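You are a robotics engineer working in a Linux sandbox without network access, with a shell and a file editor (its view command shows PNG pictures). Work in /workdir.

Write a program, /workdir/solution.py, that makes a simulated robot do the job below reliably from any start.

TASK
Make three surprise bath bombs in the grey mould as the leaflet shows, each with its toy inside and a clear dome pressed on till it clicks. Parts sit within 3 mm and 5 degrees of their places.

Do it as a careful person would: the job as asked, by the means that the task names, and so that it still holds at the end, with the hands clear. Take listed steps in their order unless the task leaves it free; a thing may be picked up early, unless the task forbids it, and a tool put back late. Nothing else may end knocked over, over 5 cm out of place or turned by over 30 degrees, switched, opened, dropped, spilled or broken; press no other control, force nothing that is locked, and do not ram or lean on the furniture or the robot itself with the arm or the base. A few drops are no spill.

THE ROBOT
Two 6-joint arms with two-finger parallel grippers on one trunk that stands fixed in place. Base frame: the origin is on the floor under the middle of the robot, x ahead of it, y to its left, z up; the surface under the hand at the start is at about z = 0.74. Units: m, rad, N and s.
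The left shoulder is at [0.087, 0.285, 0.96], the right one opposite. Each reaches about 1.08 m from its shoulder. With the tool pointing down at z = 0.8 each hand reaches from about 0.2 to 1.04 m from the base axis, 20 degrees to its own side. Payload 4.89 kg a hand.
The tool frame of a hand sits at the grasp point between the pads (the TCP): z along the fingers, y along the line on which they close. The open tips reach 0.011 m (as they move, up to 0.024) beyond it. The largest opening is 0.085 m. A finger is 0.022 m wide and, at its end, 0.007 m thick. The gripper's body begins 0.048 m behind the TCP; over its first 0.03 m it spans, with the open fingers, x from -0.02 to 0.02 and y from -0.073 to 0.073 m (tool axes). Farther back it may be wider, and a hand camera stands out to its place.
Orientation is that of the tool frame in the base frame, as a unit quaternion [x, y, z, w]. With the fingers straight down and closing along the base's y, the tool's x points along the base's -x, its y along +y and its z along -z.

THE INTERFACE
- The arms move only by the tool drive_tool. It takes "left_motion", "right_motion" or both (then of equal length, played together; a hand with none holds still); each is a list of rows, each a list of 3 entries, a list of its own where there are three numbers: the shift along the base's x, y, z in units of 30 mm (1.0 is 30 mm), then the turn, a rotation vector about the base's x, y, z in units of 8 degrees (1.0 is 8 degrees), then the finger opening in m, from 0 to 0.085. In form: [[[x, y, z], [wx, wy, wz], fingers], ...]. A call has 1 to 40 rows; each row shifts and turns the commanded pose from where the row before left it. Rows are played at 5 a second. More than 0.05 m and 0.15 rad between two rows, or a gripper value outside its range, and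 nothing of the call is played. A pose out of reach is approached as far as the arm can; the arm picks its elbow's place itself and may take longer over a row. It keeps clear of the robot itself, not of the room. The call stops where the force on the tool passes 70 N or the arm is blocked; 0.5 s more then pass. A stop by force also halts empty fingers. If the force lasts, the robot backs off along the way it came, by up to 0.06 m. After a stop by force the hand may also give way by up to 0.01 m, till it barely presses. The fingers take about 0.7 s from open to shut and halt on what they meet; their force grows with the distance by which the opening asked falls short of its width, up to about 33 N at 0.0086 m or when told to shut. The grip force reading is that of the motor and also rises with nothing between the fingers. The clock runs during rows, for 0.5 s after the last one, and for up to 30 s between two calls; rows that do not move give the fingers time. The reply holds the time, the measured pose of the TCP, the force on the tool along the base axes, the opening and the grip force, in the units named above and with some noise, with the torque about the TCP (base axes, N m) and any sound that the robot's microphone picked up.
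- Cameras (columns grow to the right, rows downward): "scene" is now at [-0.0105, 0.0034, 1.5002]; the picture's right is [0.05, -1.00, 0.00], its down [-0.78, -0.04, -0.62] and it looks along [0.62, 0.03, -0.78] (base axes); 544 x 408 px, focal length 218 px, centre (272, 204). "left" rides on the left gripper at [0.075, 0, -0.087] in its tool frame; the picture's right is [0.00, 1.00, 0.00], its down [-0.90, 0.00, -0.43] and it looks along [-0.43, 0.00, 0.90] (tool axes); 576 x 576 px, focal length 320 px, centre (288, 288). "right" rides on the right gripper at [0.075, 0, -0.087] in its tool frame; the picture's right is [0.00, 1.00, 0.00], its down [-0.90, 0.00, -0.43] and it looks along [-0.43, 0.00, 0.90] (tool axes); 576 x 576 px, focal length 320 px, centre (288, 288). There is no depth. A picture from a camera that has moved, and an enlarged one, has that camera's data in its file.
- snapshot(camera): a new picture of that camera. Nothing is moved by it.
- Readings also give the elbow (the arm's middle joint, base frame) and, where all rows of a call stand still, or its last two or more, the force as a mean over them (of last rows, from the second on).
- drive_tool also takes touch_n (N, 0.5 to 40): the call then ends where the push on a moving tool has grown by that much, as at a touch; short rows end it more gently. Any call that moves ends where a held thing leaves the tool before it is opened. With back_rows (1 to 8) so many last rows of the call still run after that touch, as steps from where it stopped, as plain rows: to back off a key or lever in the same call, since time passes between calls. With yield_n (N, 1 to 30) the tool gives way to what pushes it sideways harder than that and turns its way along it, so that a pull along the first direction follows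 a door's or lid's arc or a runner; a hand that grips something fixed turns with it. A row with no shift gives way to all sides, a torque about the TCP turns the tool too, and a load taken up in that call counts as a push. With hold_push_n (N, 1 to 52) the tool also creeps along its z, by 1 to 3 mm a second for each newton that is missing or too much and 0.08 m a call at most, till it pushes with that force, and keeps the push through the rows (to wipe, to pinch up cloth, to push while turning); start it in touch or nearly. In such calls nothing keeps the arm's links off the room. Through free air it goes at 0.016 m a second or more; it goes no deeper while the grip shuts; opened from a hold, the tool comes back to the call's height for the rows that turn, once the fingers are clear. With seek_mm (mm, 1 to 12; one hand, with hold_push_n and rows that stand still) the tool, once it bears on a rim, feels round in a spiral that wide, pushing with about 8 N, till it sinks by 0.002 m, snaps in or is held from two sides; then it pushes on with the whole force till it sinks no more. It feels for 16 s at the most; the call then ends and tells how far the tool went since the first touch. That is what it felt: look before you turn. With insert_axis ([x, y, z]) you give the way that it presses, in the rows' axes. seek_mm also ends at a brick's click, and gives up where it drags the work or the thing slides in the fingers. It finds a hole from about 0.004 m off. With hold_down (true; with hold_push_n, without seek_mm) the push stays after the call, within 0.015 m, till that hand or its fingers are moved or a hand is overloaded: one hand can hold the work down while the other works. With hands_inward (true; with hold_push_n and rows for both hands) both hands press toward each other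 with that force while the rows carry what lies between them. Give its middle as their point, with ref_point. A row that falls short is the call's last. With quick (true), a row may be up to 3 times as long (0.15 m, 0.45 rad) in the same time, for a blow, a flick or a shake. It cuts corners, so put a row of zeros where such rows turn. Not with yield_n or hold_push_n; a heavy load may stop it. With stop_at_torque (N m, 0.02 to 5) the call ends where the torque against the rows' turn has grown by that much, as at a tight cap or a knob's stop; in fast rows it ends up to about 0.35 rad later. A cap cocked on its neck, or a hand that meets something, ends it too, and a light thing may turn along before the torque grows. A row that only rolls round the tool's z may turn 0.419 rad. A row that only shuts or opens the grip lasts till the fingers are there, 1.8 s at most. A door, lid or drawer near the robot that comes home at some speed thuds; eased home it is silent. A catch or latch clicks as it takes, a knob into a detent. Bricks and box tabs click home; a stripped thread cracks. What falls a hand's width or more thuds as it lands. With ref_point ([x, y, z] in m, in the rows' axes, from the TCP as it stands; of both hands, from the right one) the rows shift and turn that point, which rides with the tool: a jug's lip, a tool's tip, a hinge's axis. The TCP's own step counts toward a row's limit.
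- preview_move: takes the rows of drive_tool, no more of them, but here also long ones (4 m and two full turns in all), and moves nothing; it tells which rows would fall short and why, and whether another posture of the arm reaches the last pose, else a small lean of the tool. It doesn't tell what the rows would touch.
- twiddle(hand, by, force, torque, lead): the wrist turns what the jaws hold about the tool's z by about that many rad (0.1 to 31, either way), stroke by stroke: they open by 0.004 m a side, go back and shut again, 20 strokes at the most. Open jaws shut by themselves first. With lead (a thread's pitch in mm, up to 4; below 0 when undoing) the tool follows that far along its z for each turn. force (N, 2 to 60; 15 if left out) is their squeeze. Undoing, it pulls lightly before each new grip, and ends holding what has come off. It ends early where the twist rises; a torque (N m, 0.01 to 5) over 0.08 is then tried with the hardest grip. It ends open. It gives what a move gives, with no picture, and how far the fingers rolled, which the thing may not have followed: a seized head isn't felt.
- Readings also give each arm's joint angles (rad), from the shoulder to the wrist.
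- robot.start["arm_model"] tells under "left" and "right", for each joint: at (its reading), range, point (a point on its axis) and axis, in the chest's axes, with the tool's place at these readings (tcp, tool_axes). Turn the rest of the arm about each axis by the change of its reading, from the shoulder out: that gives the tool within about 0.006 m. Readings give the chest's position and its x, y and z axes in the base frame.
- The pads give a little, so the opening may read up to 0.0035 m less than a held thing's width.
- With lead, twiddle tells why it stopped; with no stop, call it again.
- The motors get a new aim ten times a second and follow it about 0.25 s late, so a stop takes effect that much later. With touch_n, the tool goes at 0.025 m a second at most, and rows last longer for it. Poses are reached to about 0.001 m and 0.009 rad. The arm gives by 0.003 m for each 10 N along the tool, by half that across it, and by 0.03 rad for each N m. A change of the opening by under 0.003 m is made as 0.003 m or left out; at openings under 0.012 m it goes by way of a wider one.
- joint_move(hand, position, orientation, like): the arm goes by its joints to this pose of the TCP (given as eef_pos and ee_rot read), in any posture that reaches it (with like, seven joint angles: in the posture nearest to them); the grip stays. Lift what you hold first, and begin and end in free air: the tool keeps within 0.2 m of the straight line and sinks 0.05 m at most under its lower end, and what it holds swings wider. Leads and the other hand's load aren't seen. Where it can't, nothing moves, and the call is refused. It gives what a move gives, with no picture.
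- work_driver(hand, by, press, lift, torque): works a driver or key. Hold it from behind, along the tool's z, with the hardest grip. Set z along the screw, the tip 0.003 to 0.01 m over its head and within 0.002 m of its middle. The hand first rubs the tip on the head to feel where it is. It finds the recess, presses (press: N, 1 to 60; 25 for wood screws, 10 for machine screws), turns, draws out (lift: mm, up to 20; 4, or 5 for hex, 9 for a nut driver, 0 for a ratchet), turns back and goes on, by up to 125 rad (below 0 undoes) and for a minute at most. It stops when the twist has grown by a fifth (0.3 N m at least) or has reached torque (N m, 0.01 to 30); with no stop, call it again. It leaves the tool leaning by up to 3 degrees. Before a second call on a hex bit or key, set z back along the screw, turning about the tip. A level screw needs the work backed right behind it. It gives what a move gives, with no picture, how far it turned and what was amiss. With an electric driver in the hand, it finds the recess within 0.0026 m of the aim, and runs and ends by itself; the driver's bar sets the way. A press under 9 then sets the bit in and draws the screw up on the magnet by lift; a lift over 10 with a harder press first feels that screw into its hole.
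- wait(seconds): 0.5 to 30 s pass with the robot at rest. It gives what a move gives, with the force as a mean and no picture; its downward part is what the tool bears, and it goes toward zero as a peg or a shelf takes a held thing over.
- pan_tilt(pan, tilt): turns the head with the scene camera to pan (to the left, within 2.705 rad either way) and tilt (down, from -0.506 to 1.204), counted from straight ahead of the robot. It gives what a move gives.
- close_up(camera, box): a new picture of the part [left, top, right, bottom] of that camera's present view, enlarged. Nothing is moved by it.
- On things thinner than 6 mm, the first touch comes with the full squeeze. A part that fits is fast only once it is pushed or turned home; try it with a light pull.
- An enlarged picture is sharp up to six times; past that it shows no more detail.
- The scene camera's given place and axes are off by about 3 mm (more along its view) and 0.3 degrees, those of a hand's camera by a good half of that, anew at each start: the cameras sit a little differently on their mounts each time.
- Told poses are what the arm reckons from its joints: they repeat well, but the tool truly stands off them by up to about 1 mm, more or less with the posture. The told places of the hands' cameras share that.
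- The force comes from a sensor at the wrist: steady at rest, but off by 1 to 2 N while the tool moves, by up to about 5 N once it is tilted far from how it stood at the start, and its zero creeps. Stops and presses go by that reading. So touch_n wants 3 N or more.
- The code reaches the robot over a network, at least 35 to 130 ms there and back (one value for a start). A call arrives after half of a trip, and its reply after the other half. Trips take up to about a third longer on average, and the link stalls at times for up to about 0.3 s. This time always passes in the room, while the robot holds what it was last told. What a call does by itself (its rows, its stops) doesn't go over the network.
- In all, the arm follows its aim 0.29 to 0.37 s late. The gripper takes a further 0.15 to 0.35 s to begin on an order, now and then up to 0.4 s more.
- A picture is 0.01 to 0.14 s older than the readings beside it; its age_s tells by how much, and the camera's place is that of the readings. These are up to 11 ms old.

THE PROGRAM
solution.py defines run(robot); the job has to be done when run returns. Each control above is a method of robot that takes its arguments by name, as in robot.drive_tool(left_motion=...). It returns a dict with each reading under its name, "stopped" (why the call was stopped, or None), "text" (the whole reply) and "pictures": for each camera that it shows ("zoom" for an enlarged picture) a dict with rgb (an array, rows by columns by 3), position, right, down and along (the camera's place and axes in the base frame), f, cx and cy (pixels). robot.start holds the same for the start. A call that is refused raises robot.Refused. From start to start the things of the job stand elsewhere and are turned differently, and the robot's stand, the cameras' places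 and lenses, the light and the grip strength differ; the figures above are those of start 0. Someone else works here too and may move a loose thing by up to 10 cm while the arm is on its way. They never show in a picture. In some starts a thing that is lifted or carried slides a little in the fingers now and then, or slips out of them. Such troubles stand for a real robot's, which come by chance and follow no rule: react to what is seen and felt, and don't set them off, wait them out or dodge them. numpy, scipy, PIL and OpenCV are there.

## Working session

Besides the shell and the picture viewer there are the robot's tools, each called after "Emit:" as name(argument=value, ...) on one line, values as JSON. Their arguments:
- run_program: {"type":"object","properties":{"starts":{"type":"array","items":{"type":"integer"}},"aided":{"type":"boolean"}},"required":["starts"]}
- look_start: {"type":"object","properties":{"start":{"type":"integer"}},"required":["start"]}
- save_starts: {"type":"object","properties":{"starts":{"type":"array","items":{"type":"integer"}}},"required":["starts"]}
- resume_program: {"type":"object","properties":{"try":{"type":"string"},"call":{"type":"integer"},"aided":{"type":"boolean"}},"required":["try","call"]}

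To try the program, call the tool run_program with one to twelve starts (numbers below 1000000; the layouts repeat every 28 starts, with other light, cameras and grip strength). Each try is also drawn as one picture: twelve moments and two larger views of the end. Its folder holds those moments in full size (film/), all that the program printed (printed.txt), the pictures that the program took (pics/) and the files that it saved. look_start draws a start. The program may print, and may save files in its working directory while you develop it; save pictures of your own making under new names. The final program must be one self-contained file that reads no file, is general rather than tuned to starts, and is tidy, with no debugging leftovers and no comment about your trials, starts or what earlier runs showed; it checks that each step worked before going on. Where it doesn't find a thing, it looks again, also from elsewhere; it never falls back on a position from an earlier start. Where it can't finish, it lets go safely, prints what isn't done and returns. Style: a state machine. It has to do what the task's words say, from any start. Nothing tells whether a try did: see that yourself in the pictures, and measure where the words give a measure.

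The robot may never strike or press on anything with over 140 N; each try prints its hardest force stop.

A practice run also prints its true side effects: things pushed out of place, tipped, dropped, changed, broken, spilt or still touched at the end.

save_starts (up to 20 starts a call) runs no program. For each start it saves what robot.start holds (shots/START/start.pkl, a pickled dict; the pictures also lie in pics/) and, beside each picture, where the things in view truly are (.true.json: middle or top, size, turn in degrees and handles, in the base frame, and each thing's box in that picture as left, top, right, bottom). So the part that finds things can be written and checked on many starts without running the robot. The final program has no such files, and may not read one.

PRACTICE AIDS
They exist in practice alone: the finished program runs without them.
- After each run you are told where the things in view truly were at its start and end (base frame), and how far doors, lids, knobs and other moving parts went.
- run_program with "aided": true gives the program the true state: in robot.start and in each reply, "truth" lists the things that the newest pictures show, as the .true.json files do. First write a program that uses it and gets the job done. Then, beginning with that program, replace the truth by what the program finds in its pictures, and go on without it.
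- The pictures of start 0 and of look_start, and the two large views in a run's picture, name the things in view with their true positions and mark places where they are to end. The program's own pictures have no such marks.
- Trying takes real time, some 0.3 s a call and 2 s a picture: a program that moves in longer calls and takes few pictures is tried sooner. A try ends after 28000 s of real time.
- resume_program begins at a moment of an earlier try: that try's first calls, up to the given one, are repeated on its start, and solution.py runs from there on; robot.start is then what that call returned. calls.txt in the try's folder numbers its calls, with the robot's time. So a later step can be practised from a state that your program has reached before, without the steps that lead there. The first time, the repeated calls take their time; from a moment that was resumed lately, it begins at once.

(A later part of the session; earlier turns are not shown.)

```bash
cd /workdir; cat src/1_shapes.py; cat src/3_hand.py
```

```text
"""Makes three surprise bath bombs in the grey mould.

The hand cameras find each part by its colour and measure it by fitting its shape to the
edges in close-ups. The left hand sets the shells, the right hand the toys and the domes.
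Lengths are in mm and angles in degrees.
"""
from collections import Counter, namedtuple
from functools import cached_property, lru_cache
from itertools import product

import cv2
import numpy as np
from scipy import ndimage
from scipy.spatial.transform import Rotation

TABLE = 740.0
X, Y, Z = np.eye(3)


# ---------------------------------------------------------------- geometry

def norm(v):
    return np.linalg.norm(v, axis=-1)


def unit(v):
    v = np.asarray(v, float)
    return v / (norm(v)[..., None] + 1e-12)


def turn(axis, angle):
    return Rotation.from_rotvec(np.radians(angle) * unit(axis)).as_matrix()


def turn_vector(R):
    return np.degrees(Rotation.from_matrix(R).as_rotvec())


def angle_between(a, b):
    return float(np.degrees(np.arccos(np.clip(unit(a) @ unit(b), -1, 1))))


def swing(a, b):
    """The shortest rotation that takes direction a to direction b."""
    return turn(np.cross(a, b) + 1e-9 * X, angle_between(a, b))


def across(direction):
    """Two unit vectors that make a right-handed frame with the direction."""
    first = unit(np.cross(direction, (0.31, 0.53, 0.79)))
    return first, np.cross(unit(direction), first)


def wrap(angle):
    return (angle + 180) % 360 - 180


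def circle(radius, centre=(0, 0, 0), count=48):
    """Points and tangents of a level circle."""
    a = np.linspace(0, 2 * np.pi, count, endpoint=False)
    out = np.stack([np.cos(a), np.sin(a), 0 * a], 1)
    return centre + radius * out, np.cross(Z, out)


def segment(a, b, count):
    """Points and tangents of a straight line."""
    return np.linspace(a, b, count + 2)[1:-1], np.tile(unit(np.subtract(b, a)), (count, 1))


def rectangle(half_x, half_y, z, count):
    corners = [(sx * half_x, sy * half_y, z) for sx, sy in ((1, 1), (-1, 1), (-1, -1), (1, -1))]
    return joined([segment(corners[i - 1], corners[i], count) for i in range(4)])


def joined(pairs):
    return tuple(np.concatenate(column) for column in zip(*pairs))


def along_loop(corners, step):
    """Evenly spaced points round a closed polygon, with the side that each lies on."""
    corners = np.asarray(corners, float)
    sides = np.roll(corners, -1, 0) - corners
    ends = np.cumsum(norm(sides))
    s = np.arange(0, ends[-1], step)
    i = np.searchsorted(ends, s, side="right")
    return corners[i] + unit(sides[i]) * (s - ends[i] + norm(sides[i]))[:, None], sides[i]


def box_distance(points, low, high):
    d = np.maximum(np.subtract(low, points), np.subtract(points, high))
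    return norm(np.maximum(d, 0)) + np.minimum(d.max(-1), 0)


class Pose:
    """Position and rotation of a frame; calling it maps points out of that frame."""

    def __init__(self, p=(0, 0, 0), R=np.eye(3)):
        self.p, self.R = np.array(p, float), R

    def __call__(self, points):
        return np.asarray(points, float) @ self.R.T + self.p

    def __matmul__(self, other):
        return Pose(self(other.p), self.R @ other.R)

    def local(self, points):
        return (np.asarray(points, float) - self.p) @ self.R

    def inverse(self):
        return Pose(-self.p @ self.R, self.R.T)

    def moved(self, shift):
        return Pose(self.p + shift, self.R)

    def turned(self, R, pivot):
        return Pose(pivot + R @ (self.p - pivot), R @ self.R)

    @property
    def axis(self):
        return self.R[:, 2]

    @property
    def tilt(self):
        return angle_between(self.axis, Z)

    @property
    def yaw(self):
        level = swing(self.axis, Z) @ self.R
        return float(np.degrees(np.arctan2(level[1, 0], level[0, 0])))


# ---------------------------------------------------------------- shapes
# A shape has its origin at the middle of its foot. outline(eye) gives the points and
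# tangents of the edges seen from there, distance(points) how far points lie outside it.

class Round:
    """A body of revolution, given by its section as (radius, height) corners."""

    def __init__(self, section, creases=(), rim=None):
        self.section, self.creases, self.rim = np.array(section, float), creases, rim
        self.radius, self.height = self.section.max(0)
        self.centre = Z * self.height / 2
        self.skin = np.concatenate([circle(r, Z * z, 96)[0] for r, z in section if r > 0])
        self.cloud = self.skin[::4]

    @cached_property
    def _field(self):
        solid = np.zeros((800, 800), np.uint8)
        for side in (1, -1):
            corners = np.round((self.section * (side, 1) + (80, 50)) * 5).astype(np.int32)
            cv2.fillPoly(solid, [corners], 1)
        return (ndimage.distance_transform_edt(1 - solid) - ndimage.distance_transform_edt(solid)) / 5

    def distance(self, points):
        at = np.stack([points[..., 2] + 50, norm(points[..., :2]) + 80]) * 5
        row, column = np.clip(at + 0.5, 0, 799).astype(int)
        return self._field[row, column]

    def outline(self, eye):
        sight = unit(self.centre - eye)
        rays = self.skin - eye
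        flat = rays @ np.transpose(across(sight)) / (rays @ sight)[:, None]
        hull = cv2.convexHull(np.float32(flat * 1000), returnPoints=False)[:, 0]
        points, tangents = along_loop(self.skin[hull], 2.0)
        edges = [(points, unit(tangents))]
        for r, z in self.creases:
            points, tangents = circle(r, Z * z)
            seen = ~shaded(self, points, eye)
            edges.append((points[seen], tangents[seen]))
        if self.rim:
            r, thickness = self.rim
            points, tangents = circle(r, Z * thickness, 60)
            out = unit(np.cross(tangents, points - eye)) * thickness
            edges += [(points + out, tangents), (points - out, tangents)]
        return joined(edges)


class Toy:
    """A figure of ellipsoids (centre, radii, pitch, of the body's colour), paired where y > 0.

    It rests and is gripped like an eight-sided prism that tapers above its shoulder.
    """

    HALF = np.array([11.5, 8.5])
    SHOULDER, height, radius = 14.0, 21.0, 14.5
    centre = Z * 10
    cloud = np.array([(sx * x * scale, sy * y * scale, z) for z, scale in ((0, 1), (7, 1), (14, 1), (21, 0.6))
                      for x, y in ((11.5, 3.5), (4.8, 8.5)) for sx in (1, -1) for sy in (1, -1)])

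    def __init__(self, shift, blobs):
        blobs = [((x + shift, y * side, z), *rest) for (x, y, z), *rest in blobs
                 for side in ((1, -1) if y else (1,))]
        self.centres = np.array([b[0] for b in blobs], float)
        self.squeeze = np.array([turn(Y, b[2]).T / np.array(b[1])[:, None] for b in blobs])
        self.coloured = np.array([b[3] for b in blobs])

    def distance(self, points):
        return np.minimum(box_distance(points, (*-self.HALF, 0), (*self.HALF, self.SHOULDER)),
                          box_distance(points, (-8, -6, 0), (8, 6, self.height)))

    def outline(self, eye):
        edges = []
        for i, (centre, squeeze) in enumerate(zip(self.centres, self.squeeze)):
            stretch, seen_from = np.linalg.inv(squeeze), squeeze @ (eye - centre)
            frame = stretch @ np.transpose([*across(seen_from), unit(seen_from)])
            lift = 1 / norm(seen_from)
            points, tangents = circle(np.sqrt(1 - lift ** 2), Z * lift, int(8 + 3 * np.linalg.norm(stretch)))
            edges.append((points @ frame.T + centre, unit(tangents @ frame.T), np.full(len(points), i)))
        points, tangents, owner = joined(edges)
        start = (points - self.centres[:, None]) @ self.squeeze.transpose(0, 2, 1)
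        way = (eye - points) @ self.squeeze.transpose(0, 2, 1)
        nearest = np.clip(-(start * way).sum(-1) / (way * way).sum(-1), 0, 1)
        covered = norm(start + nearest[..., None] * way) < 1.03
        covered[owner, np.arange(len(owner))] = False
        seen = ~covered.any(0)
        return points[seen], tangents[seen]

    def paint(self, origins, way):
        """Whether parallel rays from these origins meet the body's colour first."""
        start = (origins - self.centres[:, None]) @ self.squeeze.transpose(0, 2, 1)
        way = (self.squeeze @ way)[:, None]
        a, b = (way * way).sum(-1), (start * way).sum(-1)
        root = b * b - a * ((start * start).sum(-1) - 1)
        depth = np.where(root > 0, (-b - np.sqrt(np.abs(root))) / a, np.inf)
        return (root > 0).any(0) & self.coloured[depth.argmin(0)]

    @cached_property
    def portraits(self):
        """The toy's colour patch from all round: view axes, the patch's middle, the patch."""
        i = np.arange(360) + 0.5
        z, a = 1 - i / 180, i * np.pi * (3 - 5 ** 0.5)
        ways = np.stack([np.sqrt(1 - z * z) * np.cos(a), np.sqrt(1 - z * z) * np.sin(a), z], 1)
        frames, middles, patches = [], [], []
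        for way in ways:
            frame = np.transpose([*across(way), way])
            grid = PATCH @ frame.T
            middle = self.centre + grid[self.paint(self.centre + grid, way)].mean(0)
            frames.append(frame)
            middles.append(middle)
            patches.append(soften(self.paint(middle + grid, way)))
        return np.array(frames), np.array(middles), np.array(patches)


class Mould:
    """The plate with three cups; a dot of colour lies before each."""

    HALF, TOP, FLOOR, RING = np.array([125.0, 46.0]), 11.5, 7.5, 17.5
    CUPS = [np.array([x, 6.0, 0.0]) for x in (-80, 0, 80)]
    DOTS = [np.array([x, -35.0, 12.0]) for x in (-80, 0, 80)]
    centre, radius = Z * TOP, 135.0
    _edges = joined([rectangle(*HALF + 0.9, TOP, 30)] + [circle(7.35, dot, 20) for dot in DOTS]
                    + [circle(22.4, cup + Z * 17.5, 40) for cup in CUPS])

    def outline(self, eye):
        return self._edges

    def distance(self, points):
        r = np.min([norm((points - cup)[..., :2]) for cup in self.CUPS], 0)
        plate = box_distance(points, (*-self.HALF, -20), (*self.HALF, self.TOP))
        ring = box_distance(np.stack([r, points[..., 2]], -1), (22.4, 0), (25.4, self.RING))
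        return np.minimum(np.maximum(plate, np.minimum(22.4 - r, points[..., 2] - self.FLOOR)), ring)


class Board:
    HALF, TOP = np.array([100.0, 132.0]), 7.5
    centre, radius = Z * TOP, 166.0

    def outline(self, eye):
        return rectangle(*self.HALF, self.TOP, 30)

    def distance(self, points):
        return box_distance(points, (*-self.HALF, -20), (*self.HALF, self.TOP))


class Gripper:
    """The hand at one opening, in the tool frame."""

    centre = np.zeros(3)

    def __init__(self, opening):
        a, t = opening / 2, tip_reach(opening)
        fingers = [(-11, 11, [(a, t), (a + 7, t), (a + 7, t - 38), (a, t - 38)]),
                   (-9, 9, [(a + 7, t - 6), (a + 14.5, t - 6), (a + 14.5, t - 45), (a + 7, t - 45)]),
                   (-19, 19, [(a, t - 39), (a + 16, t - 38), (min(a + 34, 73), t - 52),
                              (73, -80), (73, -97), (6, -97)])]
        self.prisms = [(x0, x1, np.multiply(section, (side, 1))) for x0, x1, section in fingers for side in (1, -1)]
        self.prisms += [(x0, x1, [(-y, z0), (y, z0), (y, z1), (-y, z1)]) for x0, x1, y, z0, z1 in (
            (-16, 16, 35, -56, -108),       # palm
            (38, 102, 15, -88, -130),       # camera
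            (-55, -27, 18, -90, -130),      # connector
            (-38, 38, 38, -104, -230))]     # body and wrist
        self.opening, self.tip = opening, t

    @property
    def in_view(self):
        """The corners of each piece that the hand's own camera sees."""
        return [np.array([(x, *corner) for x in (x0, x1) for corner in section])
                for x0, x1, section in self.prisms[:7]]

    @cached_property
    def cloud(self):
        points = []
        for i, (x0, x1, section) in enumerate(self.prisms):
            step = 7 if i < 4 else 16
            loop = np.concatenate([section, along_loop(section, step)[0], [np.mean(section, 0)]])
            points += [np.insert(loop, 0, x, 1) for x in np.linspace(x0, x1, 2 + int((x1 - x0) / step))]
        return np.concatenate(points)

    def outline(self, eye):
        """The edges of the two pads that stand out best; their corners are rounded."""
        edges, t, r = [], self.tip, 4.75
        a = np.linspace(0.1, 1.5, 8)
        for side in (1, -1):
            y = side * (self.opening / 2 + 0.3)
            near = np.array([11 - r + r * np.cos(np.pi / 6), y, t - r / 2])
            edges += [segment((-11, y, t - r), (-11, y, t - 26), 16),
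                      segment((r - 11, y, t), (11 - r, y, t), 12),
                      segment(near + Y * side * 0.5, near + Y * side * 6.5, 10),
                      (np.stack([r - 11 - r * np.cos(a), y + 0 * a, t - r + r * np.sin(a)], 1),
                       np.stack([np.sin(a), 0 * a, np.cos(a)], 1))]
        return joined(edges)


def tip_reach(opening):
    """How far the fingertips stand beyond the tool point."""
    return 11 + (np.sqrt(57.15 ** 2 - (opening / 2 - 4.9) ** 2) - 43) * 0.94


@lru_cache(maxsize=None)
def gripper(opening):
    return Gripper(opening)


def shaded(shape, points, eye):
    """Which points the shape hides from the eye, all in the shape's frame."""
    steps = np.geomspace(1, 110, 22)[:, None, None]
    return (shape.distance(points + steps * unit(eye - points)) < -0.35).any(0)


def soften(patch):
    side = int(len(PATCH) ** 0.5)
    return cv2.GaussianBlur(np.float32(patch).reshape(side, side), (0, 0), 0.7).ravel()


PATCH = np.array([(u, v, 0) for v, u in product(np.linspace(-16, 16, 41), repeat=2)])
BOWL = [(0, 0), (12, 0), (15.5, 2), (17.7, 4), (19.6, 6), (20.9, 8), (22.1, 10), (23, 12),
        (23.45, 14), (24, 16), (24, 24)]
LOWER = Round(BOWL + [(18.5, 24), (17.2, 27.5), (15, 27.5), (15, 12), (0, 12)],
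              creases=[(24, 24), (14.9, 27.5), (14.9, 12)])
UPPER = Round([(r, 24 - z) for r, z in BOWL] + [(18.6, 0), (17, 4), (15, 4), (15, 12), (0, 12)],
              creases=[(24, 0), (18.6, 0)])
DOME = Round([(0, 0), (27.55, 0), (28.85, 1.3), (27.35, 2.6), (27.35, 29), (26.7, 35.1), (23.4, 42.2),
              (17.3, 47.7), (8.5, 50.2), (0, 51)], rim=(27.55, 1.3))
DUCK = Toy(-1, [((0, 0, 6), (11, 8.5, 6), 0, True), ((5, 0, 15.5), (5.5, 5.5, 5.5), 0, True),
                ((-8.5, 0, 10.5), (4, 3.5, 2.5), 40, True), ((10.6, 0, 14.6), (3.4, 3, 1.35), 0, False),
                ((8.2, 3.8, 17.3), (1, 1, 1), 0, False)])
FISH = Toy(2, [((1, 0, 9), (9.5, 7.5, 8.5), 0, True), ((0, 0, 17.6), (5.5, 1.5, 3.9), 0, True),
               ((-10.5, 0, 12.55), (4.5, 1.5, 3), 40, True), ((-10.5, 0, 6.6), (4.5, 1.5, 3), -40, True),
               ((-1, 5.1, 1.5), (4, 4, 1.3), 0, True), ((7, 5, 11.5), (1.1, 1.1, 1.1), 0, False)])
FROG = Toy(-1, [((0, 0, 7), (10, 8.5, 7), 0, True), ((5, 0, 13), (7, 8, 5), 0, True),
                ((-3, 7, 4), (5.5, 2.5, 4), 0, True), ((8, 6, 1.5), (3, 2, 1.5), 0, True),
                ((6, 4.5, 18.3), (2.8, 2.8, 2.8), 0, False), ((7.9, 4.6, 18.4), (1.3, 1.3, 1.3), 0, False)])
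< truncated lines 363-481 >

    def feel(self, goal, force, step):
        """Goes toward a goal till it touches; returns the reply."""
        return self.drive(self.way(self.pose, goal, step), touch_n=force)

    def fingers(self, opening):
        if opening != self.asked:
            self.asked = opening
            self.drive([self.pose] * 3)

    def cloud(self):
        """Points on the hand and on what it holds, in the tool frame."""
        points = gripper(round(self.width)).cloud
        return np.concatenate([points, self.held.pose(self.held.shape.cloud)]) if self.held else points

    def viewpoint(self, point, yaw, slant, height):
        """The tool pose whose camera is so high over a point and sees it at that slant."""
        R = pointing_down(yaw)
        return Pose(point + height * (Z + R[:, 0] * np.tan(np.radians(slant))) - R @ self.CAMERA, R)

    def snapshot(self):
        picture = self.robot.snapshot(camera=self.name)["pictures"][self.name]
        return View(picture, self.pose, self.width, self.camera_offset)

    def close_up(self, *balls):
        """An enlarged view that holds the given (centre, radius) balls."""
        points = np.concatenate([centre + radius * np.r_[np.eye(3), -np.eye(3)] for centre, radius in balls])
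        pixels = self.lens.project(self.lens.tool(self.pose.local(points)))
        half = np.clip(np.ptp(pixels, axis=0).max() / 2, 24, self.lens.size.min() / 2)
        middle = np.clip((pixels.min(0) + pixels.max(0)) / 2, half, self.lens.size - half)
        box = [float(v) for v in np.clip(np.r_[middle - half, middle + half], 0, np.tile(self.lens.size, 2))]
        picture = self.robot.close_up(camera=self.name, box=box)["pictures"]["zoom"]
        return View(picture, self.pose, self.width, self.camera_offset)


class Hold(namedtuple("Hold", "shape pose width")):
    """A shape between the pads: its pose in the tool frame and its width there."""

    @property
    def squeeze(self):
        """The opening that grips it firmly."""
        return {LOWER: 44, UPPER: 44, DOME: 51}.get(self.shape, 6)


# ---------------------------------------------------------------- the table

class Scene:
    """What is known of the table: where things are, and how much room there is between them."""

    DEPTH = 275     # from the leaflet's foot to the table's front edge

    def __init__(self, boards, mould, leaflet_foot):
        self.boards, self.mould, self.back = boards, mould, leaflet_foot
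        self.parts, self.seated = [], {}

    def others(self, *left_out):
        return [part for part in self.parts if part.pose and part not in left_out]

    def place_mould(self, pose):
        self.mould.pose = pose
        for part, in_mould in self.seated.items():
            part.pose = pose @ in_mould

    def ground(self, points):
        """The distance from the table, the boards and the mould."""
        table = box_distance(points, (self.back - self.DEPTH, -2000, 0), (2000, 2000, TABLE))
        return np.min([table] + [thing.distance(points) for thing in self.boards + [self.mould]], 0)

    def height(self, x, y):
        """The level of the table, board or mould at a place."""
        return max(TABLE, TABLE + 20 - self.ground(np.array([x, y, TABLE + 20])) // 0.5 * 0.5)

    def behind(self, points):
        """The distance from the leaning leaflet and the tall things that stand beside it."""
        x, z = points[..., 0] - self.back, points[..., 2] - TABLE
        return np.minimum(0.81 * (0.72 * z - x), np.maximum(17 - x, z - 150))

    def crowding(self, points, *left_out):
        """A cost that grows as the points come near anything; from 20 on they would strike it."""
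        low = points[points[:, 2] < TABLE + 90]
        gap = self.behind(points).min()
        cost = max(0, 8 - gap) * 0.8 + max(0, -gap) * 2
        if len(low):
            gap = self.ground(low).min()
            cost += max(0, 2 - gap) + max(0, 0.7 - gap) * 30
            for part in self.others(*left_out):
                near = low[norm(low - part.centre) < 55]
                gap = part.distance(near).min() if len(near) else np.inf
                cost += max(0, 9 - gap) * 0.5 + max(0, 2.5 - gap) * 4
        return cost

    def rest(self, shape, pose, sight):
        """Moves a measured pose along the line of sight till the shape lies on what is under it."""
        gap = self.ground(pose(shape.cloud)).min()
        lies_flat = pose.tilt < 3 or isinstance(shape, Toy)
        return pose.moved(sight * gap / -sight[2]) if lies_flat and abs(gap) < 3.5 else pose

    def refresh(self, views, left_out=(), barred=(), strict=True):
        """Finds anew the loose parts that are not where they were, or were not found yet."""
        chart = Chart(views, TABLE + 18)
        loose = [part for part in self.parts if part not in self.seated and part not in left_out]
        scores = {}
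        for part in loose:
            if part.colour in scores:
                continue
            if part.shape is DOME:
                scores[None] = Chart(views, TABLE + 7).rims(27.4)
            else:
                scores[part.colour] = chart.blobs(part.colour, *((7, 16) if part.colour in TOYS else (20, 30)))
        seen = chart.mean_in_ring(chart.seen, 0, 30)
        for part in loose:
            if part.pose:
                around = norm(chart.CELLS - part.centre[:2]) < 14
                if around.any() and seen[around].min() > 0.97 and scores[part.colour][around].max() < self.least(part):
                    part.pose = None
        for part in loose:
            if not part.pose:
                free = (chart.CELLS[..., 0] < self.back + 30) & (chart.CELLS[..., 0] > self.back - 290)
                for other in self.others():
                    if other.colour == part.colour or (strict and other.colour in LOOK_ALIKES.get(part.colour, ())):
                        free &= norm(chart.CELLS - other.centre[:2]) > other.shape.radius + 0.6 * part.shape.radius
                if strict and part.colour in ("white", "frog", None):
                    free &= self.mould.distance(np.insert(chart.CELLS, 2, TABLE, -1)) > 8
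                for place in barred:
                    free &= norm(chart.CELLS - place[:2]) > 20
                for _, (x, y) in chart.peaks(scores[part.colour] * free, self.least(part), 30, 1):
                    part.pose = Pose((x, y, self.height(x, y)))

    @staticmethod
    def least(part):
        """The score from which a part counts as seen."""
        return 0.68 if part.shape is DOME else 0.55 if part.colour == "white" else 0.4


# ---------------------------------------------------------------- grips

Grip = namedtuple("Grip", "hold opening put_down")
APPROACH = 55.0

# For each round shape: its width between the pads, the heights of its straight wall, the height of
# the fingertips and the leans for setting it in, and the tilt from which it still falls upright.
Walls = namedtuple("Walls", "width band tips leans rights")
WALLS = {LOWER: Walls(47.7, (15, 24), 13, (0, 15, 30), 70), UPPER: Walls(48, (0, 9), 2.5, (0, 12), 50),
         DOME: Walls(55, (10, 28), 12, (0, 15, 30), 30)}


def cheapest(options, further_cost, count=1):
    """The best of (cost, option) pairs, working out the dear further cost only where it matters."""
    best = []
    for cost, option in sorted(options, key=lambda pair: pair[0]):
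        if len(best) >= count and cost >= best[count - 1][0]:
            break
        best = sorted(best + [(cost + further_cost(option), option)], key=lambda pair: pair[0])
    return best[:count]


def hold_with_tips_at(shape, R, tips, width):
    """The hold in which the tool has rotation R and its fingertips at a point, in the shape's frame."""
    return Hold(shape, Pose(tips - R[:, 2] * tip_reach(width), R).inverse(), width)


def lean_cost(tool):
    return (angle_between(tool.axis, -Z) / 25) ** 2


def posture_cost(hand, tool):
    roll = abs(hand.wrist(tool)[1])
    return lean_cost(tool) + roll / 120 + max(0, roll - 150) * 2 + max(0, 35 - hand.spare_reach(tool)) * 2


def room_cost(scene, hand, tool, hold, opening, *left_out):
    """The cost of crowding for a hand that comes in open and then shuts, or the reverse."""
    wide, shut = gripper(opening).cloud, gripper(round(hold.width)).cloud
    points = [shut, wide] + [wide[wide[:, 2] > -45] - Z * back for back in (15, 30, 45)]
    joints = hand.wrist_joints(tool)
    gap = min(scene.ground(joints).min() - 40, scene.behind(joints).min()) - 65
    return scene.crowding(tool(np.concatenate(points)), *left_out) + max(0, -gap)


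def closings(shape):
    """For each way of closing on a shape: the tool's yaw in its frame, its width, and a cost for being less sure."""
    if shape in WALLS:
        return [(spin, WALLS[shape].width, 0) for spin in range(0, 360, 15)]
    return [(spin + half_turn, width, cost) for half_turn in (0, 180)
            for spin, width, cost in ((0, 16.2, 0), (36.4, 18.8, 8), (90, 23.0, 1.5), (143.6, 18.8, 8))]


def head_holds(shape):
    """Holds across a toy's head, which stands out of the shell that it sits in."""
    return [hold_with_tips_at(shape, pointing_down(spin), Z * 16.5, 14.0) for spin in (0, 180)]


def seating_grips(shape):
    """Grips from above with which a part can go straight into its seat, with their costs."""
    height, leans = (WALLS[shape].tips, WALLS[shape].leans) if shape in WALLS else (8, (0,))
    for (spin, width, risk), lean, (margin, cost) in product(
            closings(shape), {side * lean for lean in leans for side in (1, -1)}, ((14, 0), (8, 1.5))):
        tips = Z * (height + 11 * abs(np.sin(np.radians(lean))))
        hold = hold_with_tips_at(shape, pointing_down(spin) @ turn(Y, lean), tips, width)
        yield risk + cost + abs(lean) / 3, Grip(hold, round(width) + margin, None)
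    if shape not in WALLS:
        yield from ((12, Grip(hold, 26, None)) for hold in head_holds(shape))


def rests(part, along):
    """Which way of the part may be up when it is set down, and at what cost.

    It is let go upright or about to fall upright, else on its side, else as it lies now.
    """
    rights = WALLS[part.shape].rights if part.shape in WALLS else 0
    tilts = [(share * rights, 4 * share ** 2) for share in ((0, 0.5, -0.5, 1, -1) if rights else (0,))]
    if part.pose.tilt > 100 and rights < 45:
        tilts += [(90, 14), (-90, 14)]
    ups = [(turn(np.cross(Z, along), tilt) @ Z, cost) for tilt, cost in tilts]
    return ups + [(part.pose.R[2], 30)] * (part.pose.tilt > 45)


def turning_grips(scene, part):
    """Slanted grips for setting a part down again, better placed than it is now, with their costs."""
    shape = part.shape
    band = WALLS[shape].band if shape in WALLS else (0, shape.SHOULDER)
    wall = np.array(list(product(np.linspace(-7, 7, 8), np.linspace(*band, 8))))
    shifts = np.array(list(product(range(-8, 9, 2), (0,), range(-6, 11))))
    for (spin, width, risk), slant in product(closings(shape), range(-165, 181, 15)):
        R, along = pointing_down(spin) @ turn(Y, slant), turn(Z, spin) @ X
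        if angle_between(part.pose.R @ R[:, 2], -Z) > 62 or abs(part.pose.R[2] @ R[:, 1]) > 0.6:
            continue
        tips = Z * np.mean(band) + shifts @ R.T
        corners = tips[:, None] + np.array(list(product((-11, 11), (-width / 2 - 10, width / 2 + 10), (0,)))) @ R.T
        on_pad = (wall @ [along, Z] - tips[:, None]) @ R
        share = np.mean((np.abs(on_pad[..., 0]) < 10) & (on_pad[..., 2] < -0.5), 1) - norm(shifts) / 500
        share *= scene.ground(part.pose(corners)).min(1) > 2
        for up, cost in rests(part, along):
            floor, level = (shape.cloud @ up).min(), swing(up, Z)
            shares = share * ((corners @ up).min(1) > floor + 2)
            if shares.max() > 0.2 and angle_between(R[:, 2], -up) < (81 if shape in WALLS else 62):
                hold = hold_with_tips_at(shape, R, tips[shares.argmax()], width)
                rest = Pose(-(level @ shape.centre) * (1, 1, 0) - floor * Z, level)
                tool, points = rest @ hold.pose.inverse(), gripper(round(width)).cloud
                needs_edge = tool(points[points[:, 2] < -50])[:, 2].min() < 10
                cost += 16 - 8 * shares.max() + risk + lean_cost(tool) + 6 * needs_edge
                if shape in WALLS or not needs_edge:
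                    yield cost, Grip(hold, round(width) + 12, rest)


def plan_grips(scene, hand, part, seat):
    """The best ways of taking hold of a part that belongs in the seat, as (cost, grip)."""
    def ranked(grips):
        options = [(cost + posture_cost(hand, part.pose @ grip.hold.pose.inverse()), grip) for cost, grip in grips]
        return cheapest(options, lambda grip: room_cost(
            scene, hand, part.pose @ grip.hold.pose.inverse(), grip.hold, grip.opening, part), 6)

    grips = [(cost + (part.shape not in WALLS) * posture_cost(hand, seat @ grip.hold.pose.inverse()), grip)
             for cost, grip in seating_grips(part.shape)]
    best = ranked(grips)
    return best if best[0][0] < 8 else ranked(grips + list(turning_grips(scene, part)))


def free_spots(scene, part, near):
    """Level places with room round them where a part may be set down, with their costs."""
    ring = np.concatenate([circle(r, count=16)[0] for r in (15, 30)])
    for x, y in product(scene.back - np.arange(60, 221, 20), np.arange(-480, 481, 30)):
        spot = np.array([x, y, scene.height(x, y)])
        gaps = scene.ground(spot + ring + Z * 3)
        room = min([60] + [norm(spot[:2] - other.centre[:2]) - other.shape.radius for other in scene.others(part)])
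        if np.ptp(gaps) < 1 and spot[2] < TABLE + 9 and room > part.shape.radius + 16:
            yield norm(spot - near) / 120 + (60 - room) / 15 + 3 * (x < scene.back - 200), spot


def plan_put_down(scene, hand, part, hold, opening, rest):
    """The best tool poses for setting a held part down as in the pose rest, its top toward the robot if it lies."""
    options = []
    for (cost, spot), yaw in product(free_spots(scene, part, hand.pose.p), range(0, 360, 30)):
        lying = Pose(spot, turn(Z, yaw)) @ rest
        tool = lying @ hold.pose.inverse()
        options.append((cost + 6 * lying.axis[0] * (rest.tilt > 80) + posture_cost(hand, tool), tool))
    return cheapest(options, lambda tool: room_cost(scene, hand, tool, hold, opening, part), 8)


def plan_seating(scene, hand, part, seat, below):
    """The turn about its axis, the opening and the tool pose for letting the held part go in its seat."""
    hold, options = hand.held, []
    for spin, (margin, cost) in product(range(0, 360, 15) if part.shape in WALLS else (0,), ((12, 0), (7, 1.5))):
        tool = seat @ Pose(R=turn(Z, spin)) @ hold.pose.inverse()
        options.append((cost + posture_cost(hand, tool), (spin, round(hold.width) + margin, tool)))
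    return cheapest(options, lambda o: room_cost(scene, hand, o[2], hold, o[1], part, *below))[0][1]
```

```bash
cd /workdir; sed -n 358,378p src/1_shapes.py; sed -n 1,105p src/3_hand.py
```

```text
               ((-10.5, 0, 12.55), (4.5, 1.5, 3), 40, True), ((-10.5, 0, 6.6), (4.5, 1.5, 3), -40, True),
               ((-1, 5.1, 1.5), (4, 4, 1.3), 0, True), ((7, 5, 11.5), (1.1, 1.1, 1.1), 0, False)])
FROG = Toy(-1, [((0, 0, 7), (10, 8.5, 7), 0, True), ((5, 0, 13), (7, 8, 5), 0, True),
                ((-3, 7, 4), (5.5, 2.5, 4), 0, True), ((8, 6, 1.5), (3, 2, 1.5), 0, True),
                ((6, 4.5, 18.3), (2.8, 2.8, 2.8), 0, False), ((7.9, 4.6, 18.4), (1.3, 1.3, 1.3), 0, False)])
MOULD, BOARD = Mould(), Board()


class Thing:
    """Something on the table, with the pose in which it was last seen."""

    def __init__(self, name, shape, colour=None, pose=None):
        self.name, self.shape, self.colour, self.pose = name, shape, colour, pose

    @property
    def centre(self):
        return self.pose(self.shape.centre)

    def distance(self, points):
        return self.shape.distance(self.pose.local(points))



# ---------------------------------------------------------------- hands

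class Trouble(Exception):
    """A move or a check did not go as it should."""


def pointing_down(yaw):
    """The tool's rotation with the fingers down; at yaw 0 the camera is on the robot's side."""
    return turn(Z, yaw) @ np.diag([-1.0, 1.0, -1.0])


class Hand:
    """One arm with its gripper and camera."""

    CAMERA = np.array([75.0, 0.0, -87.0])
    OPEN, WRIST, REACH = 85, 242, 820

    def __init__(self, robot, name, side):
        self.robot, self.name, self.side = robot, name, side
        model = robot.start["arm_model"][name]
        self.base = np.add(model["point"][0], robot.start["chest position"]) * 1000
        self.elbow_out = abs(np.subtract(model["tcp"], model["point"][0]) @ model["axis"][1]) * 1000
        self.camera_offset = np.zeros(3)
        self.asked, self.held, self.clicked = self.OPEN, None, False
        self.read(robot.start)
        self.lens = View(robot.start["pictures"][name], self.pose, None)

    def read(self, reply):
        self.pose = Pose(np.array(reply[self.name + "_eef_pos"]) * 1000,
                         Rotation.from_quat(reply[self.name + "_ee_rot"]).as_matrix())
        self.width = reply[self.name + "_width"] * 1000
        sounds = [line for line in reply["text"].splitlines() if line.startswith("heard")]
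        self.clicked |= any("snap" in line or "click" in line for line in sounds)

    def wrist(self, pose):
        """The arm's bearing and the roll of its last joint at a tool pose."""
        out = (pose.p - self.WRIST * pose.axis - self.base)[:2]
        bearing = np.degrees(np.arctan2(out[1], out[0]) + self.side * np.arcsin(min(1, self.elbow_out / norm(out))))
        ahead = np.cross(pose.axis, turn(Z, bearing) @ Y)
        return bearing, np.degrees(np.arctan2(np.cross(ahead, pose.R[:, 0]) @ pose.axis, -ahead @ pose.R[:, 0]))

    def wrist_joints(self, pose):
        """Where the wrist's last two bends lie at a tool pose."""
        ahead = unit(np.cross(pose.axis, turn(Z, self.wrist(pose)[0]) @ Y))
        return pose.p - self.WRIST * pose.axis - np.outer((0, 100), ahead)

    def spare_reach(self, pose):
        """By how much the upper arm and forearm could still stretch at a tool pose."""
        span = norm(self.wrist_joints(pose)[1] - self.base)
        return self.REACH - np.sqrt(max(0, span ** 2 - self.elbow_out ** 2))

    def way(self, start, goal, step=35.0):
        """Poses on the straight way to a goal, rolling the way round that the wrist allows."""
        ends = []
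        for pose in (start, goal):
            lean, about = swing(-Z, pose.axis), sum(self.wrist(pose))
            yaw = Pose(R=lean.T @ pose.R @ pointing_down(0)).yaw
            ends.append(np.r_[pose.p, turn_vector(lean), about + wrap(yaw - about)])
        change = ends[1] - ends[0]
        count = int(max(norm(change[:3]) / step, (norm(change[3:6]) + abs(change[6])) / 7.5)) + 1
        return [Pose(v[:3], turn(v[3:6], norm(v[3:6])) @ pointing_down(v[6]))
                for v in np.linspace(*ends, count + 1)[1:]]

    def rows(self, poses):
        return [[list((b.p - a.p) / 30), list(turn_vector(b.R @ a.R.T) / 8), self.asked / 1000]
                for a, b in zip([self.pose] + poses, poses)]

    def can_reach(self, pose):
        try:
            text = self.robot.preview_move(**{self.name + "_motion": self.rows(self.way(self.pose, pose)[-40:])})["text"]
        except self.robot.Refused:
            return False
        return "fall short" not in text

    def drive(self, poses, **options):
        """Plays the poses and returns the last reply; a lost load is a trouble."""
        poses = poses + poses[-1:]
        while poses:
            batch, poses = poses[:40], poses[40:]
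            reply = self.robot.drive_tool(**{self.name + "_motion": self.rows(batch)}, **options)
            self.read(reply)
            if self.held and self.width < self.asked + 1:
                self.held = None
                raise Trouble("it slipped out")
            if reply["stopped"]:
                break
        return reply

    def follow(self, poses):
        """Goes through free air."""
        stopped = self.drive(poses)["stopped"]
        if not stopped and norm(self.pose.p - poses[-1].p) > 3:
            stopped = self.drive(self.way(self.pose, poses[-1]))["stopped"]
        if stopped or norm(self.pose.p - poses[-1].p) > 6:
            raise Trouble("the hand was held up")

    def go(self, goal, step=35.0):
        self.follow(self.way(self.pose, goal, step))

    def shift(self, by, step=10.0):
        self.go(self.pose.moved(by), step)

    def feel(self, goal, force, step):
```

```bash
cd /workdir; cat src/4_job.py
```

```text
# ---------------------------------------------------------------- the job

Step = namedtuple("Step", "hand part cup below")
Seating = namedtuple("Seating", "level lead force jam")

# For each kind of part: its foot's level over the table when seated, the last way that is felt
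# slowly, the force that ends it, and how far short of the seat a touch means that it has caught.
SEATING = {LOWER: Seating(7.5, 8, 4, 3.5), UPPER: Seating(31.5, 7, 5, 2.2), DOME: Seating(12.7, 8, 8, 1.6),
           **{shape: Seating(19.5, 11, 3, 3.0) for shape in TOYS.values()}}
CLEAR = TABLE + 73
NUDGES = np.concatenate([[np.zeros(3)], circle(1.4, count=6)[0], circle(2.6, count=12)[0]])
TRIES = 7


class Job:
    """The state machine: each state is a method that returns the next one."""

    def __init__(self, robot):
        self.left, self.right = Hand(robot, "left", 1), Hand(robot, "right", -1)
        self.scene, self.steps, self.step, self.grip = None, [], None, None
        self.failures, self.pressed, self.barred = Counter(), set(), []

    @property
    def hand(self):
        return self.step.hand

    @property
    def part(self):
        return self.step.part

    def run(self):
        state = self.survey
        while state:
            try:
                state = state()
            except (Trouble, self.left.robot.Refused) as trouble:
                print(f"{self.part.name if self.step else 'survey'}: {trouble}")
                self.failures[self.step] += 1
                state = self.recover if self.step and self.failures[self.step] < 2 * TRIES else self.finish

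    # ---- moves and looks that the states share

    def travel(self, hand, goal):
        """Goes to a pose by a way that keeps the hand and its load over everything on the table."""
        cloud, behind, step = hand.cloud(), self.scene.behind, 20.0 if hand.held else 35.0
        room = min(8, *(behind(pose(cloud)).min() for pose in (hand.pose, goal))) - 2
        stops = [hand.pose]
        for pose in [hand.pose] * 2 + hand.way(hand.pose, goal, 0.9 * step):
            lift = max(0, CLEAR - pose(cloud)[:, 2].min())
            while lift < 150 and behind(pose(cloud) + Z * lift).min() < room:
                lift += 10
            stops.append(pose.moved(Z * lift))
        stops += [stops[-1], goal]
        hand.follow([pose for a, b in zip(stops, stops[1:]) for pose in hand.way(a, b, step)])

    def park(self, hand):
        rest = Pose((400, hand.side * 480, 1030), pointing_down(0))
        if norm(hand.pose.p - rest.p) > 20:
            self.travel(hand, rest)

    def let_go(self, opening):
        hand = self.hand
        self.part.pose, hand.held = hand.pose @ hand.held.pose, None
        hand.fingers(opening)
        hand.shift(-APPROACH * hand.pose.axis, 15)

    def screens(self, *left_out):
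        """The things that may hide others from a camera."""
        things = [self.scene.mould] + [part for part in self.scene.seated if part.shape is not DOME]
        return [thing for thing in things if thing not in left_out]

    def search(self):
        """Looks over the table from one place after another till the part turns up."""
        hand, scene = self.hand, self.scene
        hand.fingers(hand.OPEN)
        x, y = np.clip(hand.pose.p[0], scene.back - 200, scene.back - 60), hand.pose.p[1]
        places = [(x, y)] + [(scene.back - back, hand.side * out) for back in (70, 170) for out in (300, 450, 100, -120)]
        for x, y in places:
            self.travel(hand, hand.viewpoint(np.array([x, y, TABLE]), 0, 10, 330))
            view = hand.snapshot()
            scene.refresh([view], barred=self.barred)
            scene.refresh([view], [part for part in scene.parts if part is not self.part], self.barred, strict=False)
            if self.part.pose:
                return
        self.barred.clear()
        self.failures[self.step] += 2
        raise Trouble("not found")

    def follow_mould(self, view, in_the_way=()):
        """Measures the mould anew; returns whether it is still about where it was."""
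        mould = self.scene.mould
        screens = self.screens(mould) + list(in_the_way)
        pose, support = refine(MOULD, mould.pose, [view], (3, 3, 0.01, 0.01, 0.01, 2), (4, 2.5, 2, 2), screens)
        if support > 0.6:
            self.scene.place_mould(pose)
        return support > 0.6

    def search_mould(self):
        hand, scene = self.hand, self.scene
        x, y, _ = scene.mould.centre
        for yaw, aside in ((0, 0), (60, -80), (-60, 80)):
            self.travel(hand, hand.viewpoint(np.array([x, y + aside, TABLE]), yaw, -5, 380))
            view = hand.snapshot()
            chart = Chart([view], TABLE + MOULD.TOP)
            pose = find_mould(chart, chart.CELLS[..., 0] < scene.back)
            if pose:
                scene.place_mould(pose)
                if self.follow_mould(view):
                    return
        raise Trouble("the mould is not to be seen")

    def seat(self):
        """The pose in which the part belongs."""
        place = MOULD.CUPS[self.step.cup] + Z * SEATING[self.part.shape].level
        return self.scene.mould.pose @ Pose(place, turn(Z, TOY_HEADING))

    # ---- states

    def survey(self):
        hands, views = (self.left, self.right), []
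        for x, out in ((590, 290), (650, 200), (520, 360)):
            for hand in hands:
                hand.go(Pose((x, hand.side * out, 1090), pointing_down(0)))
                views.append(hand.snapshot())
            chart = Chart(views, TABLE + 9)
            boards = [pose for pose in (find_board(chart, views, hand.side) for hand in hands) if pose]
            if len(boards) == 2:
                back = find_leaflet_foot(Chart(views, TABLE), max(pose.p[0] for pose in boards) + BOARD.HALF[0])
                mould = find_mould(chart, chart.CELLS[..., 0] < back)
                if mould:
                    self.scene = Scene([Thing("board", BOARD, pose=pose) for pose in boards],
                                       Thing("mould", MOULD, pose=mould), back)
                    self.list_steps()
                    self.scene.refresh(views)
                    return self.calibrate
        raise Trouble("the boards and the mould are not to be seen")

    def list_steps(self):
        lowers = [Thing(f"{row[0]} lower shell", LOWER, row[0]) for row in RECIPE]
        toys = [Thing(row[1], TOYS[row[1]], row[1]) for row in RECIPE]
        uppers = [Thing(f"{row[2]} upper shell", UPPER, row[2]) for row in RECIPE]
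        domes = [Thing(f"dome for the {row[0]} cup", DOME) for row in RECIPE]
        layers = (lowers, toys, uppers, domes)
        self.scene.parts = lowers + uppers + domes + toys
        self.steps = [Step(hand, layers[level][cup], cup, tuple(layer[cup] for layer in layers[:level]))
                      for level, hand in enumerate((self.left, self.right) * 2) for cup in range(3)]

    def calibrate(self):
        """Finds each camera's true place from the pads, then looks at its side of the table again."""
        scene = self.scene
        for hand, board in zip((self.right, self.left), scene.boards[::-1]):
            offsets = []
            for opening, yaw in ((70, 0), (50, 0), (66, 40), (54, -40), (60, 80)):
                hand.fingers(opening)
                self.travel(hand, hand.viewpoint(board.centre, yaw, 36, 190))
                picture = hand.robot.snapshot(camera=hand.name)["pictures"][hand.name]
                offset, support = camera_error(View(picture, hand.pose, None), hand.width)
                if support > 0.85:
                    offsets.append(offset)
                if len(offsets) == 2:
                    break
            hand.camera_offset = np.mean(offsets, 0) if offsets else np.zeros(3)
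            hand.fingers(hand.OPEN)
            self.travel(hand, hand.viewpoint(board.centre - Y * hand.side * 60, 0, 6, 360))
            view = hand.snapshot()
            board.pose = refine(BOARD, board.pose, [view], (5, 5, 0.01, 0.01, 0.01, 3), (6, 4, 2, 2)).pose
            scene.place_mould(refine(MOULD, scene.mould.pose, [view], (5, 5, 0.01, 0.01, 0.01, 3), (7, 4, 2, 2)).pose)
            scene.refresh([view])
            if hand is self.right:
                self.park(hand)
        return self.next_step

    def next_step(self):
        seated = self.scene.seated
        for step in self.steps:
            done = step.part in (self.pressed if step.part.shape is DOME else seated)
            if not done and self.failures[step] < TRIES and all(part in seated for part in step.below):
                if step != self.step:
                    self.barred.clear()
                self.step = step
                self.park(self.left if step.hand is self.right else self.right)
                return self.press if step.part in seated else self.locate
        return self.finish

    def locate(self):
        """Measures the part in close-ups from two sides."""
        hand, part, scene = self.hand, self.part, self.scene
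        searched = not part.pose
        if searched:
            self.search()
        hand.fingers(hand.OPEN)
        near, views = part.centre, []
        in_mould = scene.mould.distance(near) < 25
        for yaw in sorted((-40, 40), key=lambda a: abs(a - sum(hand.wrist(hand.pose)))):
            self.travel(hand, hand.viewpoint(near, yaw, 22 if in_mould and part.colour in TOYS else 36, TABLE + 192 - near[2]))
            views.append(hand.close_up((near, part.shape.radius * 1.25 + 14)))
        measure = measure_toy if part.colour in TOYS else measure_round
        pose, support = measure(part, near, views, self.screens())
        if support < 0.66:
            part.pose = None
            if searched:
                self.barred.append(near)
                raise Trouble("what was seen is not the part")
            return self.locate
        if pose.tilt < 3:
            pose = pose.turned(swing(pose.axis, Z), pose(part.shape.centre))
        part.pose = scene.rest(part.shape, pose, unit(sum(unit(near - view.eye) for view in views)))
        return self.approach

    def approach(self):
        """Chooses a grip, goes to stand over the part and looks whether all is still as it was."""
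        hand, part, scene = self.hand, self.part, self.scene
        for _ in range(3):
            grips = [grip for _, grip in plan_grips(scene, hand, part, self.seat())]
            self.grip = grip = next((g for g in grips if hand.can_reach(part.pose @ g.hold.pose.inverse())), None)
            if not grip:
                raise Trouble("out of reach")
            tool = part.pose @ grip.hold.pose.inverse()
            cost = room_cost(scene, hand, tool, grip.hold, grip.opening, part)
            if cost > 45:
                raise Trouble("no room for the hand")
            self.travel(hand, tool.moved(-APPROACH * tool.axis))
            view, zoom = hand.snapshot(), hand.close_up((part.centre, part.shape.radius + 12))
            pose, support = refine(part.shape, part.pose, [zoom], (2, 2, 0.1, 0.1, 0.1, 0.1), screens=self.screens())
            if support < 0.55 or norm(pose.p - part.pose.p) > 3:
                part.pose = None
                scene.refresh([view])
                raise Trouble("it has been moved")
            part.pose = pose
            scene.refresh([view], [part])
            if room_cost(scene, hand, tool, grip.hold, grip.opening, part) < cost + 4:
                break
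        return self.grasp

    def take(self, hold, opening):
        """Comes down round the part and shuts the fingers on it."""
        hand, part = self.hand, self.part
        tool = part.pose @ hold.pose.inverse()
        hand.fingers(opening)
        hand.go(tool.moved(-45 * tool.axis))
        if hand.feel(tool, 5, 4)["stopped"] and norm(hand.pose.p - tool.p) > 2.5:
            raise Trouble("a finger met something")
        hand.fingers(hold.squeeze)
        if abs(hand.width - hold.width) > 2.6:
            raise Trouble("the grip missed")
        in_hand = hand.pose.inverse() @ part.pose
        hand.held = hold._replace(pose=hold.pose.moved((in_hand.p - hold.pose.p) * (1, 0, 1)))

    def grasp(self):
        self.take(self.grip.hold, self.grip.opening)
        self.part.pose = None
        self.hand.shift(Z * 25, 6)
        return self.put_down if self.grip.put_down else self.aim

    def put_down(self):
        """Sets the held part down on a free place, from where it is taken afresh."""
        hand, hold = self.hand, self.hand.held
        rest, opening = self.grip.put_down or Pose(), round(hold.width) + 12
        tools = [tool for cost, tool in plan_put_down(self.scene, hand, self.part, hold, opening, rest) if cost < 45]
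        tool = next((t for t in tools if hand.can_reach(t)), None)
        if not tool:
            raise Trouble("no place to set it down")
        self.travel(hand, tool.moved(Z * 30))
        if not hand.feel(tool.moved(Z * 5), 4, 4)["stopped"]:
            hand.feel(tool.moved(-Z * 2), 3, 0.7)
        self.let_go(opening)
        self.failures[self.step] += 0.5
        return self.next_step

    def aim(self):
        """Carries the part to its cup and measures both, the one in the hand and what lies below."""
        hand, part, scene, below = self.hand, self.part, self.scene, self.step.below
        for looked_round in (False, True):
            spin, opening, tool = plan_seating(scene, hand, part, self.seat(), below)
            hover = tool.moved(-30 * unit(tool.R[:, 0] * (1, 1, 0)))
            self.travel(hand, hover.moved(Z * (CLEAR - hover(hand.cloud())[:, 2].min())))
            load = Thing(part.name, part.shape, pose=hand.pose @ hand.held.pose)
            in_the_way = [load] if part.shape is not DOME else []
            if self.follow_mould(hand.snapshot(), in_the_way):
                break
            if looked_round:
                raise Trouble("the mould cannot be made out")
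            self.search_mould()
        seat = self.seat()
        view = hand.close_up((load.centre, part.shape.radius + 9), (seat(Z * 8), 30))
        self.measure_load(view)
        for base in below[-1:] if part.shape is DOME else below:
            screens = self.screens(base) + in_the_way
            pose, support = refine(base.shape, base.pose, [view], (2, 2, 0.01, 0.01, 0.01, 0.01), screens=screens)
            if support < 0.5 or colour_share(base, pose, [view], screens) < 0.3:
                del scene.seated[base]
                raise Trouble(f"the {base.name} is not in its place")
            if base.shape is LOWER:
                seat = seat.moved((pose.p - seat.p) * (1, 1, 0) * (0.5 if part.colour in TOYS else 1))
        tool = seat @ Pose(R=turn(Z, spin)) @ hand.held.pose.inverse()
        return lambda: self.set_in(tool, opening)

    def measure_load(self, view):
        """Corrects where the part sits between the pads."""
        hand, shape = self.hand, self.part.shape
        expected, best = hand.pose @ hand.held.pose, Fit(None, 0.0)
        fine = (1.8, 1.8) if shape is DOME else (1, 0.6, 0.6)      # a dome gives in the grip
        for sink, tip in product((0, 5, 10), (0, 20, -20)):
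            start = expected.turned(turn(hand.pose.R[:, 1], tip), hand.pose(Z * 15)).moved(sink * hand.pose.axis)
            start = slide_onto(shape, start, [view], 6)
            fit = refine(shape, start, [view], (4, 2, 4, 4, 12, 5), (2.5, 1.8, *fine), frame=hand.pose.R)
            if fit.support > best.support + 0.02:
                best = fit
            if best.support > 0.85:
                break
        if best.support < 0.55:
            raise Trouble("it cannot be made out in the hand")
        if abs((best.pose.p - expected.p) @ hand.pose.axis) < 2.2 and angle_between(best.pose.axis, expected.axis) < 6:
            best = refine(shape, best.pose, [view], (2, 1, 0.25, 1, 1.5, 2), fine, frame=hand.pose.R, anchor=expected)
        hand.held = hand.held._replace(pose=hand.pose.inverse() @ best.pose)
        if angle_between(best.pose.axis, expected.axis) > 25:
            raise Trouble("it has tipped in the hand")

    def set_in(self, tool, opening):
        """Lowers the part into its seat by feel, a little to one side where it catches."""
        hand, part = self.hand, self.part
        seating, beyond = SEATING[part.shape], 1.5
        if part.colour in TOYS:
            lip = self.step.below[0].pose.p[2] + LOWER.height
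            tips = tool(gripper(round(hand.width)).cloud)[:, 2].min()
            tool, beyond = tool.moved(Z * max(0, lip + 1 - tips)), 0
        hand.go(Pose((*tool.p[:2], hand.pose.p[2]), tool.R), 20)
        for nudge in NUDGES:
            goal = tool.moved(nudge)
            if not hand.feel(goal.moved(Z * seating.lead), 6, 4)["stopped"]:
                hand.feel(goal.moved(-Z * beyond), seating.force, 0.7)
            if part.shape is DOME and seating.jam < hand.pose.p[2] - goal.p[2] < seating.lead:
                hand.drive([hand.pose], hold_push_n=8, seek_mm=3)
            if hand.pose.p[2] - goal.p[2] < seating.jam:
                self.let_go(opening)
                return self.check
            hand.go(Pose((*hand.pose.p[:2], max(hand.pose.p[2] + 3, goal.p[2] + seating.lead)), tool.R))
        raise Trouble("it does not go in")

    def check(self):
        """Looks whether the part sits as it should; one that does not is set right or taken again."""
        hand, part, scene = self.hand, self.part, self.scene
        centre, is_toy = self.seat()(part.shape.centre), part.colour in TOYS
        hand.fingers(hand.OPEN)
        self.travel(hand, hand.viewpoint(centre, sum(hand.wrist(hand.pose)), 10 if is_toy else 30, TABLE + 195 - centre[2]))
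        if not self.follow_mould(hand.snapshot(), [part] * (part.shape is not DOME)):
            self.search_mould()
            raise Trouble("the mould has been moved")
        seat, best = self.seat(), Fit(None, -1.0)
        centre = seat(part.shape.centre)
        view = hand.close_up((centre, part.shape.radius + 14))
        for yaw in (0, 12, -12) if is_toy else (0,):
            start = slide_onto(part.shape, seat.turned(turn(Z, yaw), centre), [view], 7, self.screens())
            start = start.moved((start.p - view.eye) * (seat.p[2] - start.p[2]) / (start.p[2] - view.eye[2]))
            fit = refine(part.shape, start, [view], (2, 2, 1.5 if part.shape is DOME else 0.3, 4, 4, 8),
                         screens=self.screens())
            best = max(best, fit, key=lambda fit: fit.support)
            if best.support > 0.85:
                break
        pose, support = best
        off, askew = pose(part.shape.centre) - centre, abs(wrap(pose.yaw - seat.yaw)) * is_toy
        print("   off", off.round(1), round(askew, 1), round(pose.tilt, 1), round(support, 2))
        if support < 0.6 or abs(off[2]) > 3 or pose.tilt > 4 or (norm(off[:2]) > 2.8 and not is_toy):
            raise Trouble("it does not sit right")
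        part.pose = seat.moved(off * (1, 1, 0))
        if is_toy and (norm(off[:2]) > 1.3 + 0.2 * self.failures[self.step] or askew > 3):
            part.pose = Pose(part.pose.p, turn(Z, pose.yaw))
            return self.adjust
        scene.seated[part] = scene.mould.pose.inverse() @ part.pose
        return self.next_step

    def adjust(self):
        """Takes a toy in its shell by the head and sets it in the middle, facing the right way."""
        hand, seat = self.hand, self.seat()
        self.failures[self.step] += 0.5
        if self.failures[self.step] > TRIES:
            raise Trouble("it will not stay in the middle")
        hold = min(head_holds(self.part.shape), key=lambda hold: sum(
            posture_cost(hand, pose @ hold.pose.inverse()) for pose in (self.part.pose, seat)))
        self.grip = Grip(hold, 32, None)
        self.travel(hand, (self.part.pose @ hold.pose.inverse()).moved(Z * APPROACH))
        self.take(hold, 32)
        tool = seat @ hand.held.pose.inverse()
        hand.shift(Z * 2.5, 1.5)
        hand.go(tool.moved(Z * 2.5), 1.5)
        hand.feel(tool, 3, 0.7)
        self.let_go(26)
        return self.check

    def press(self):
        """Pushes on the dome's top with shut fingers till it clicks."""
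        hand, part = self.hand, self.part
        hand.fingers(0)
        top = Pose(part.pose.p + Z * (DOME.height + tip_reach(0)), pointing_down(sum(hand.wrist(hand.pose))))
        self.travel(hand, top.moved(Z * 16))
        hand.clicked = False
        for force in (24, 32, 40):
            hand.go(top.moved(Z * 4))
            hand.feel(top.moved(-Z * 18), force, 0.8)
            hand.drive([top.moved(Z * 16)])
            if hand.clicked:
                self.pressed.add(part)
                return self.next_step
        del self.scene.seated[part]
        raise Trouble("no click")

    def recover(self):
        """Gets the hand free and empty again after a trouble."""
        hand = self.hand
        if hand.held:
            return self.put_down
        if hand.asked < hand.width - 1:
            hand.fingers(min(hand.OPEN, round(hand.width) + 12))
        if hand.pose(hand.cloud())[:, 2].min() < CLEAR - 10:
            hand.shift(-APPROACH * hand.pose.axis, 15)
        return self.next_step

    def finish(self):
        for hand in (self.left, self.right):
            try:
                if hand.held:
                    hand.feel(hand.pose.moved(-Z * 150), 4, 4)
                    self.let_go(hand.OPEN)
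                if self.scene:
                    self.park(hand)
            except (Trouble, hand.robot.Refused) as trouble:
                print(f"{hand.name} hand: {trouble}")
        seated = self.scene.seated if self.scene else {}
        missing = [step.part.name for step in self.steps
                   if step.part not in (self.pressed if step.part.shape is DOME else seated)]
        if self.steps and not missing:
            print("All three bath bombs are made.")
        else:
            print("Not done:", ", ".join(missing) or "everything")


def run(robot):
    Job(robot).run()
```

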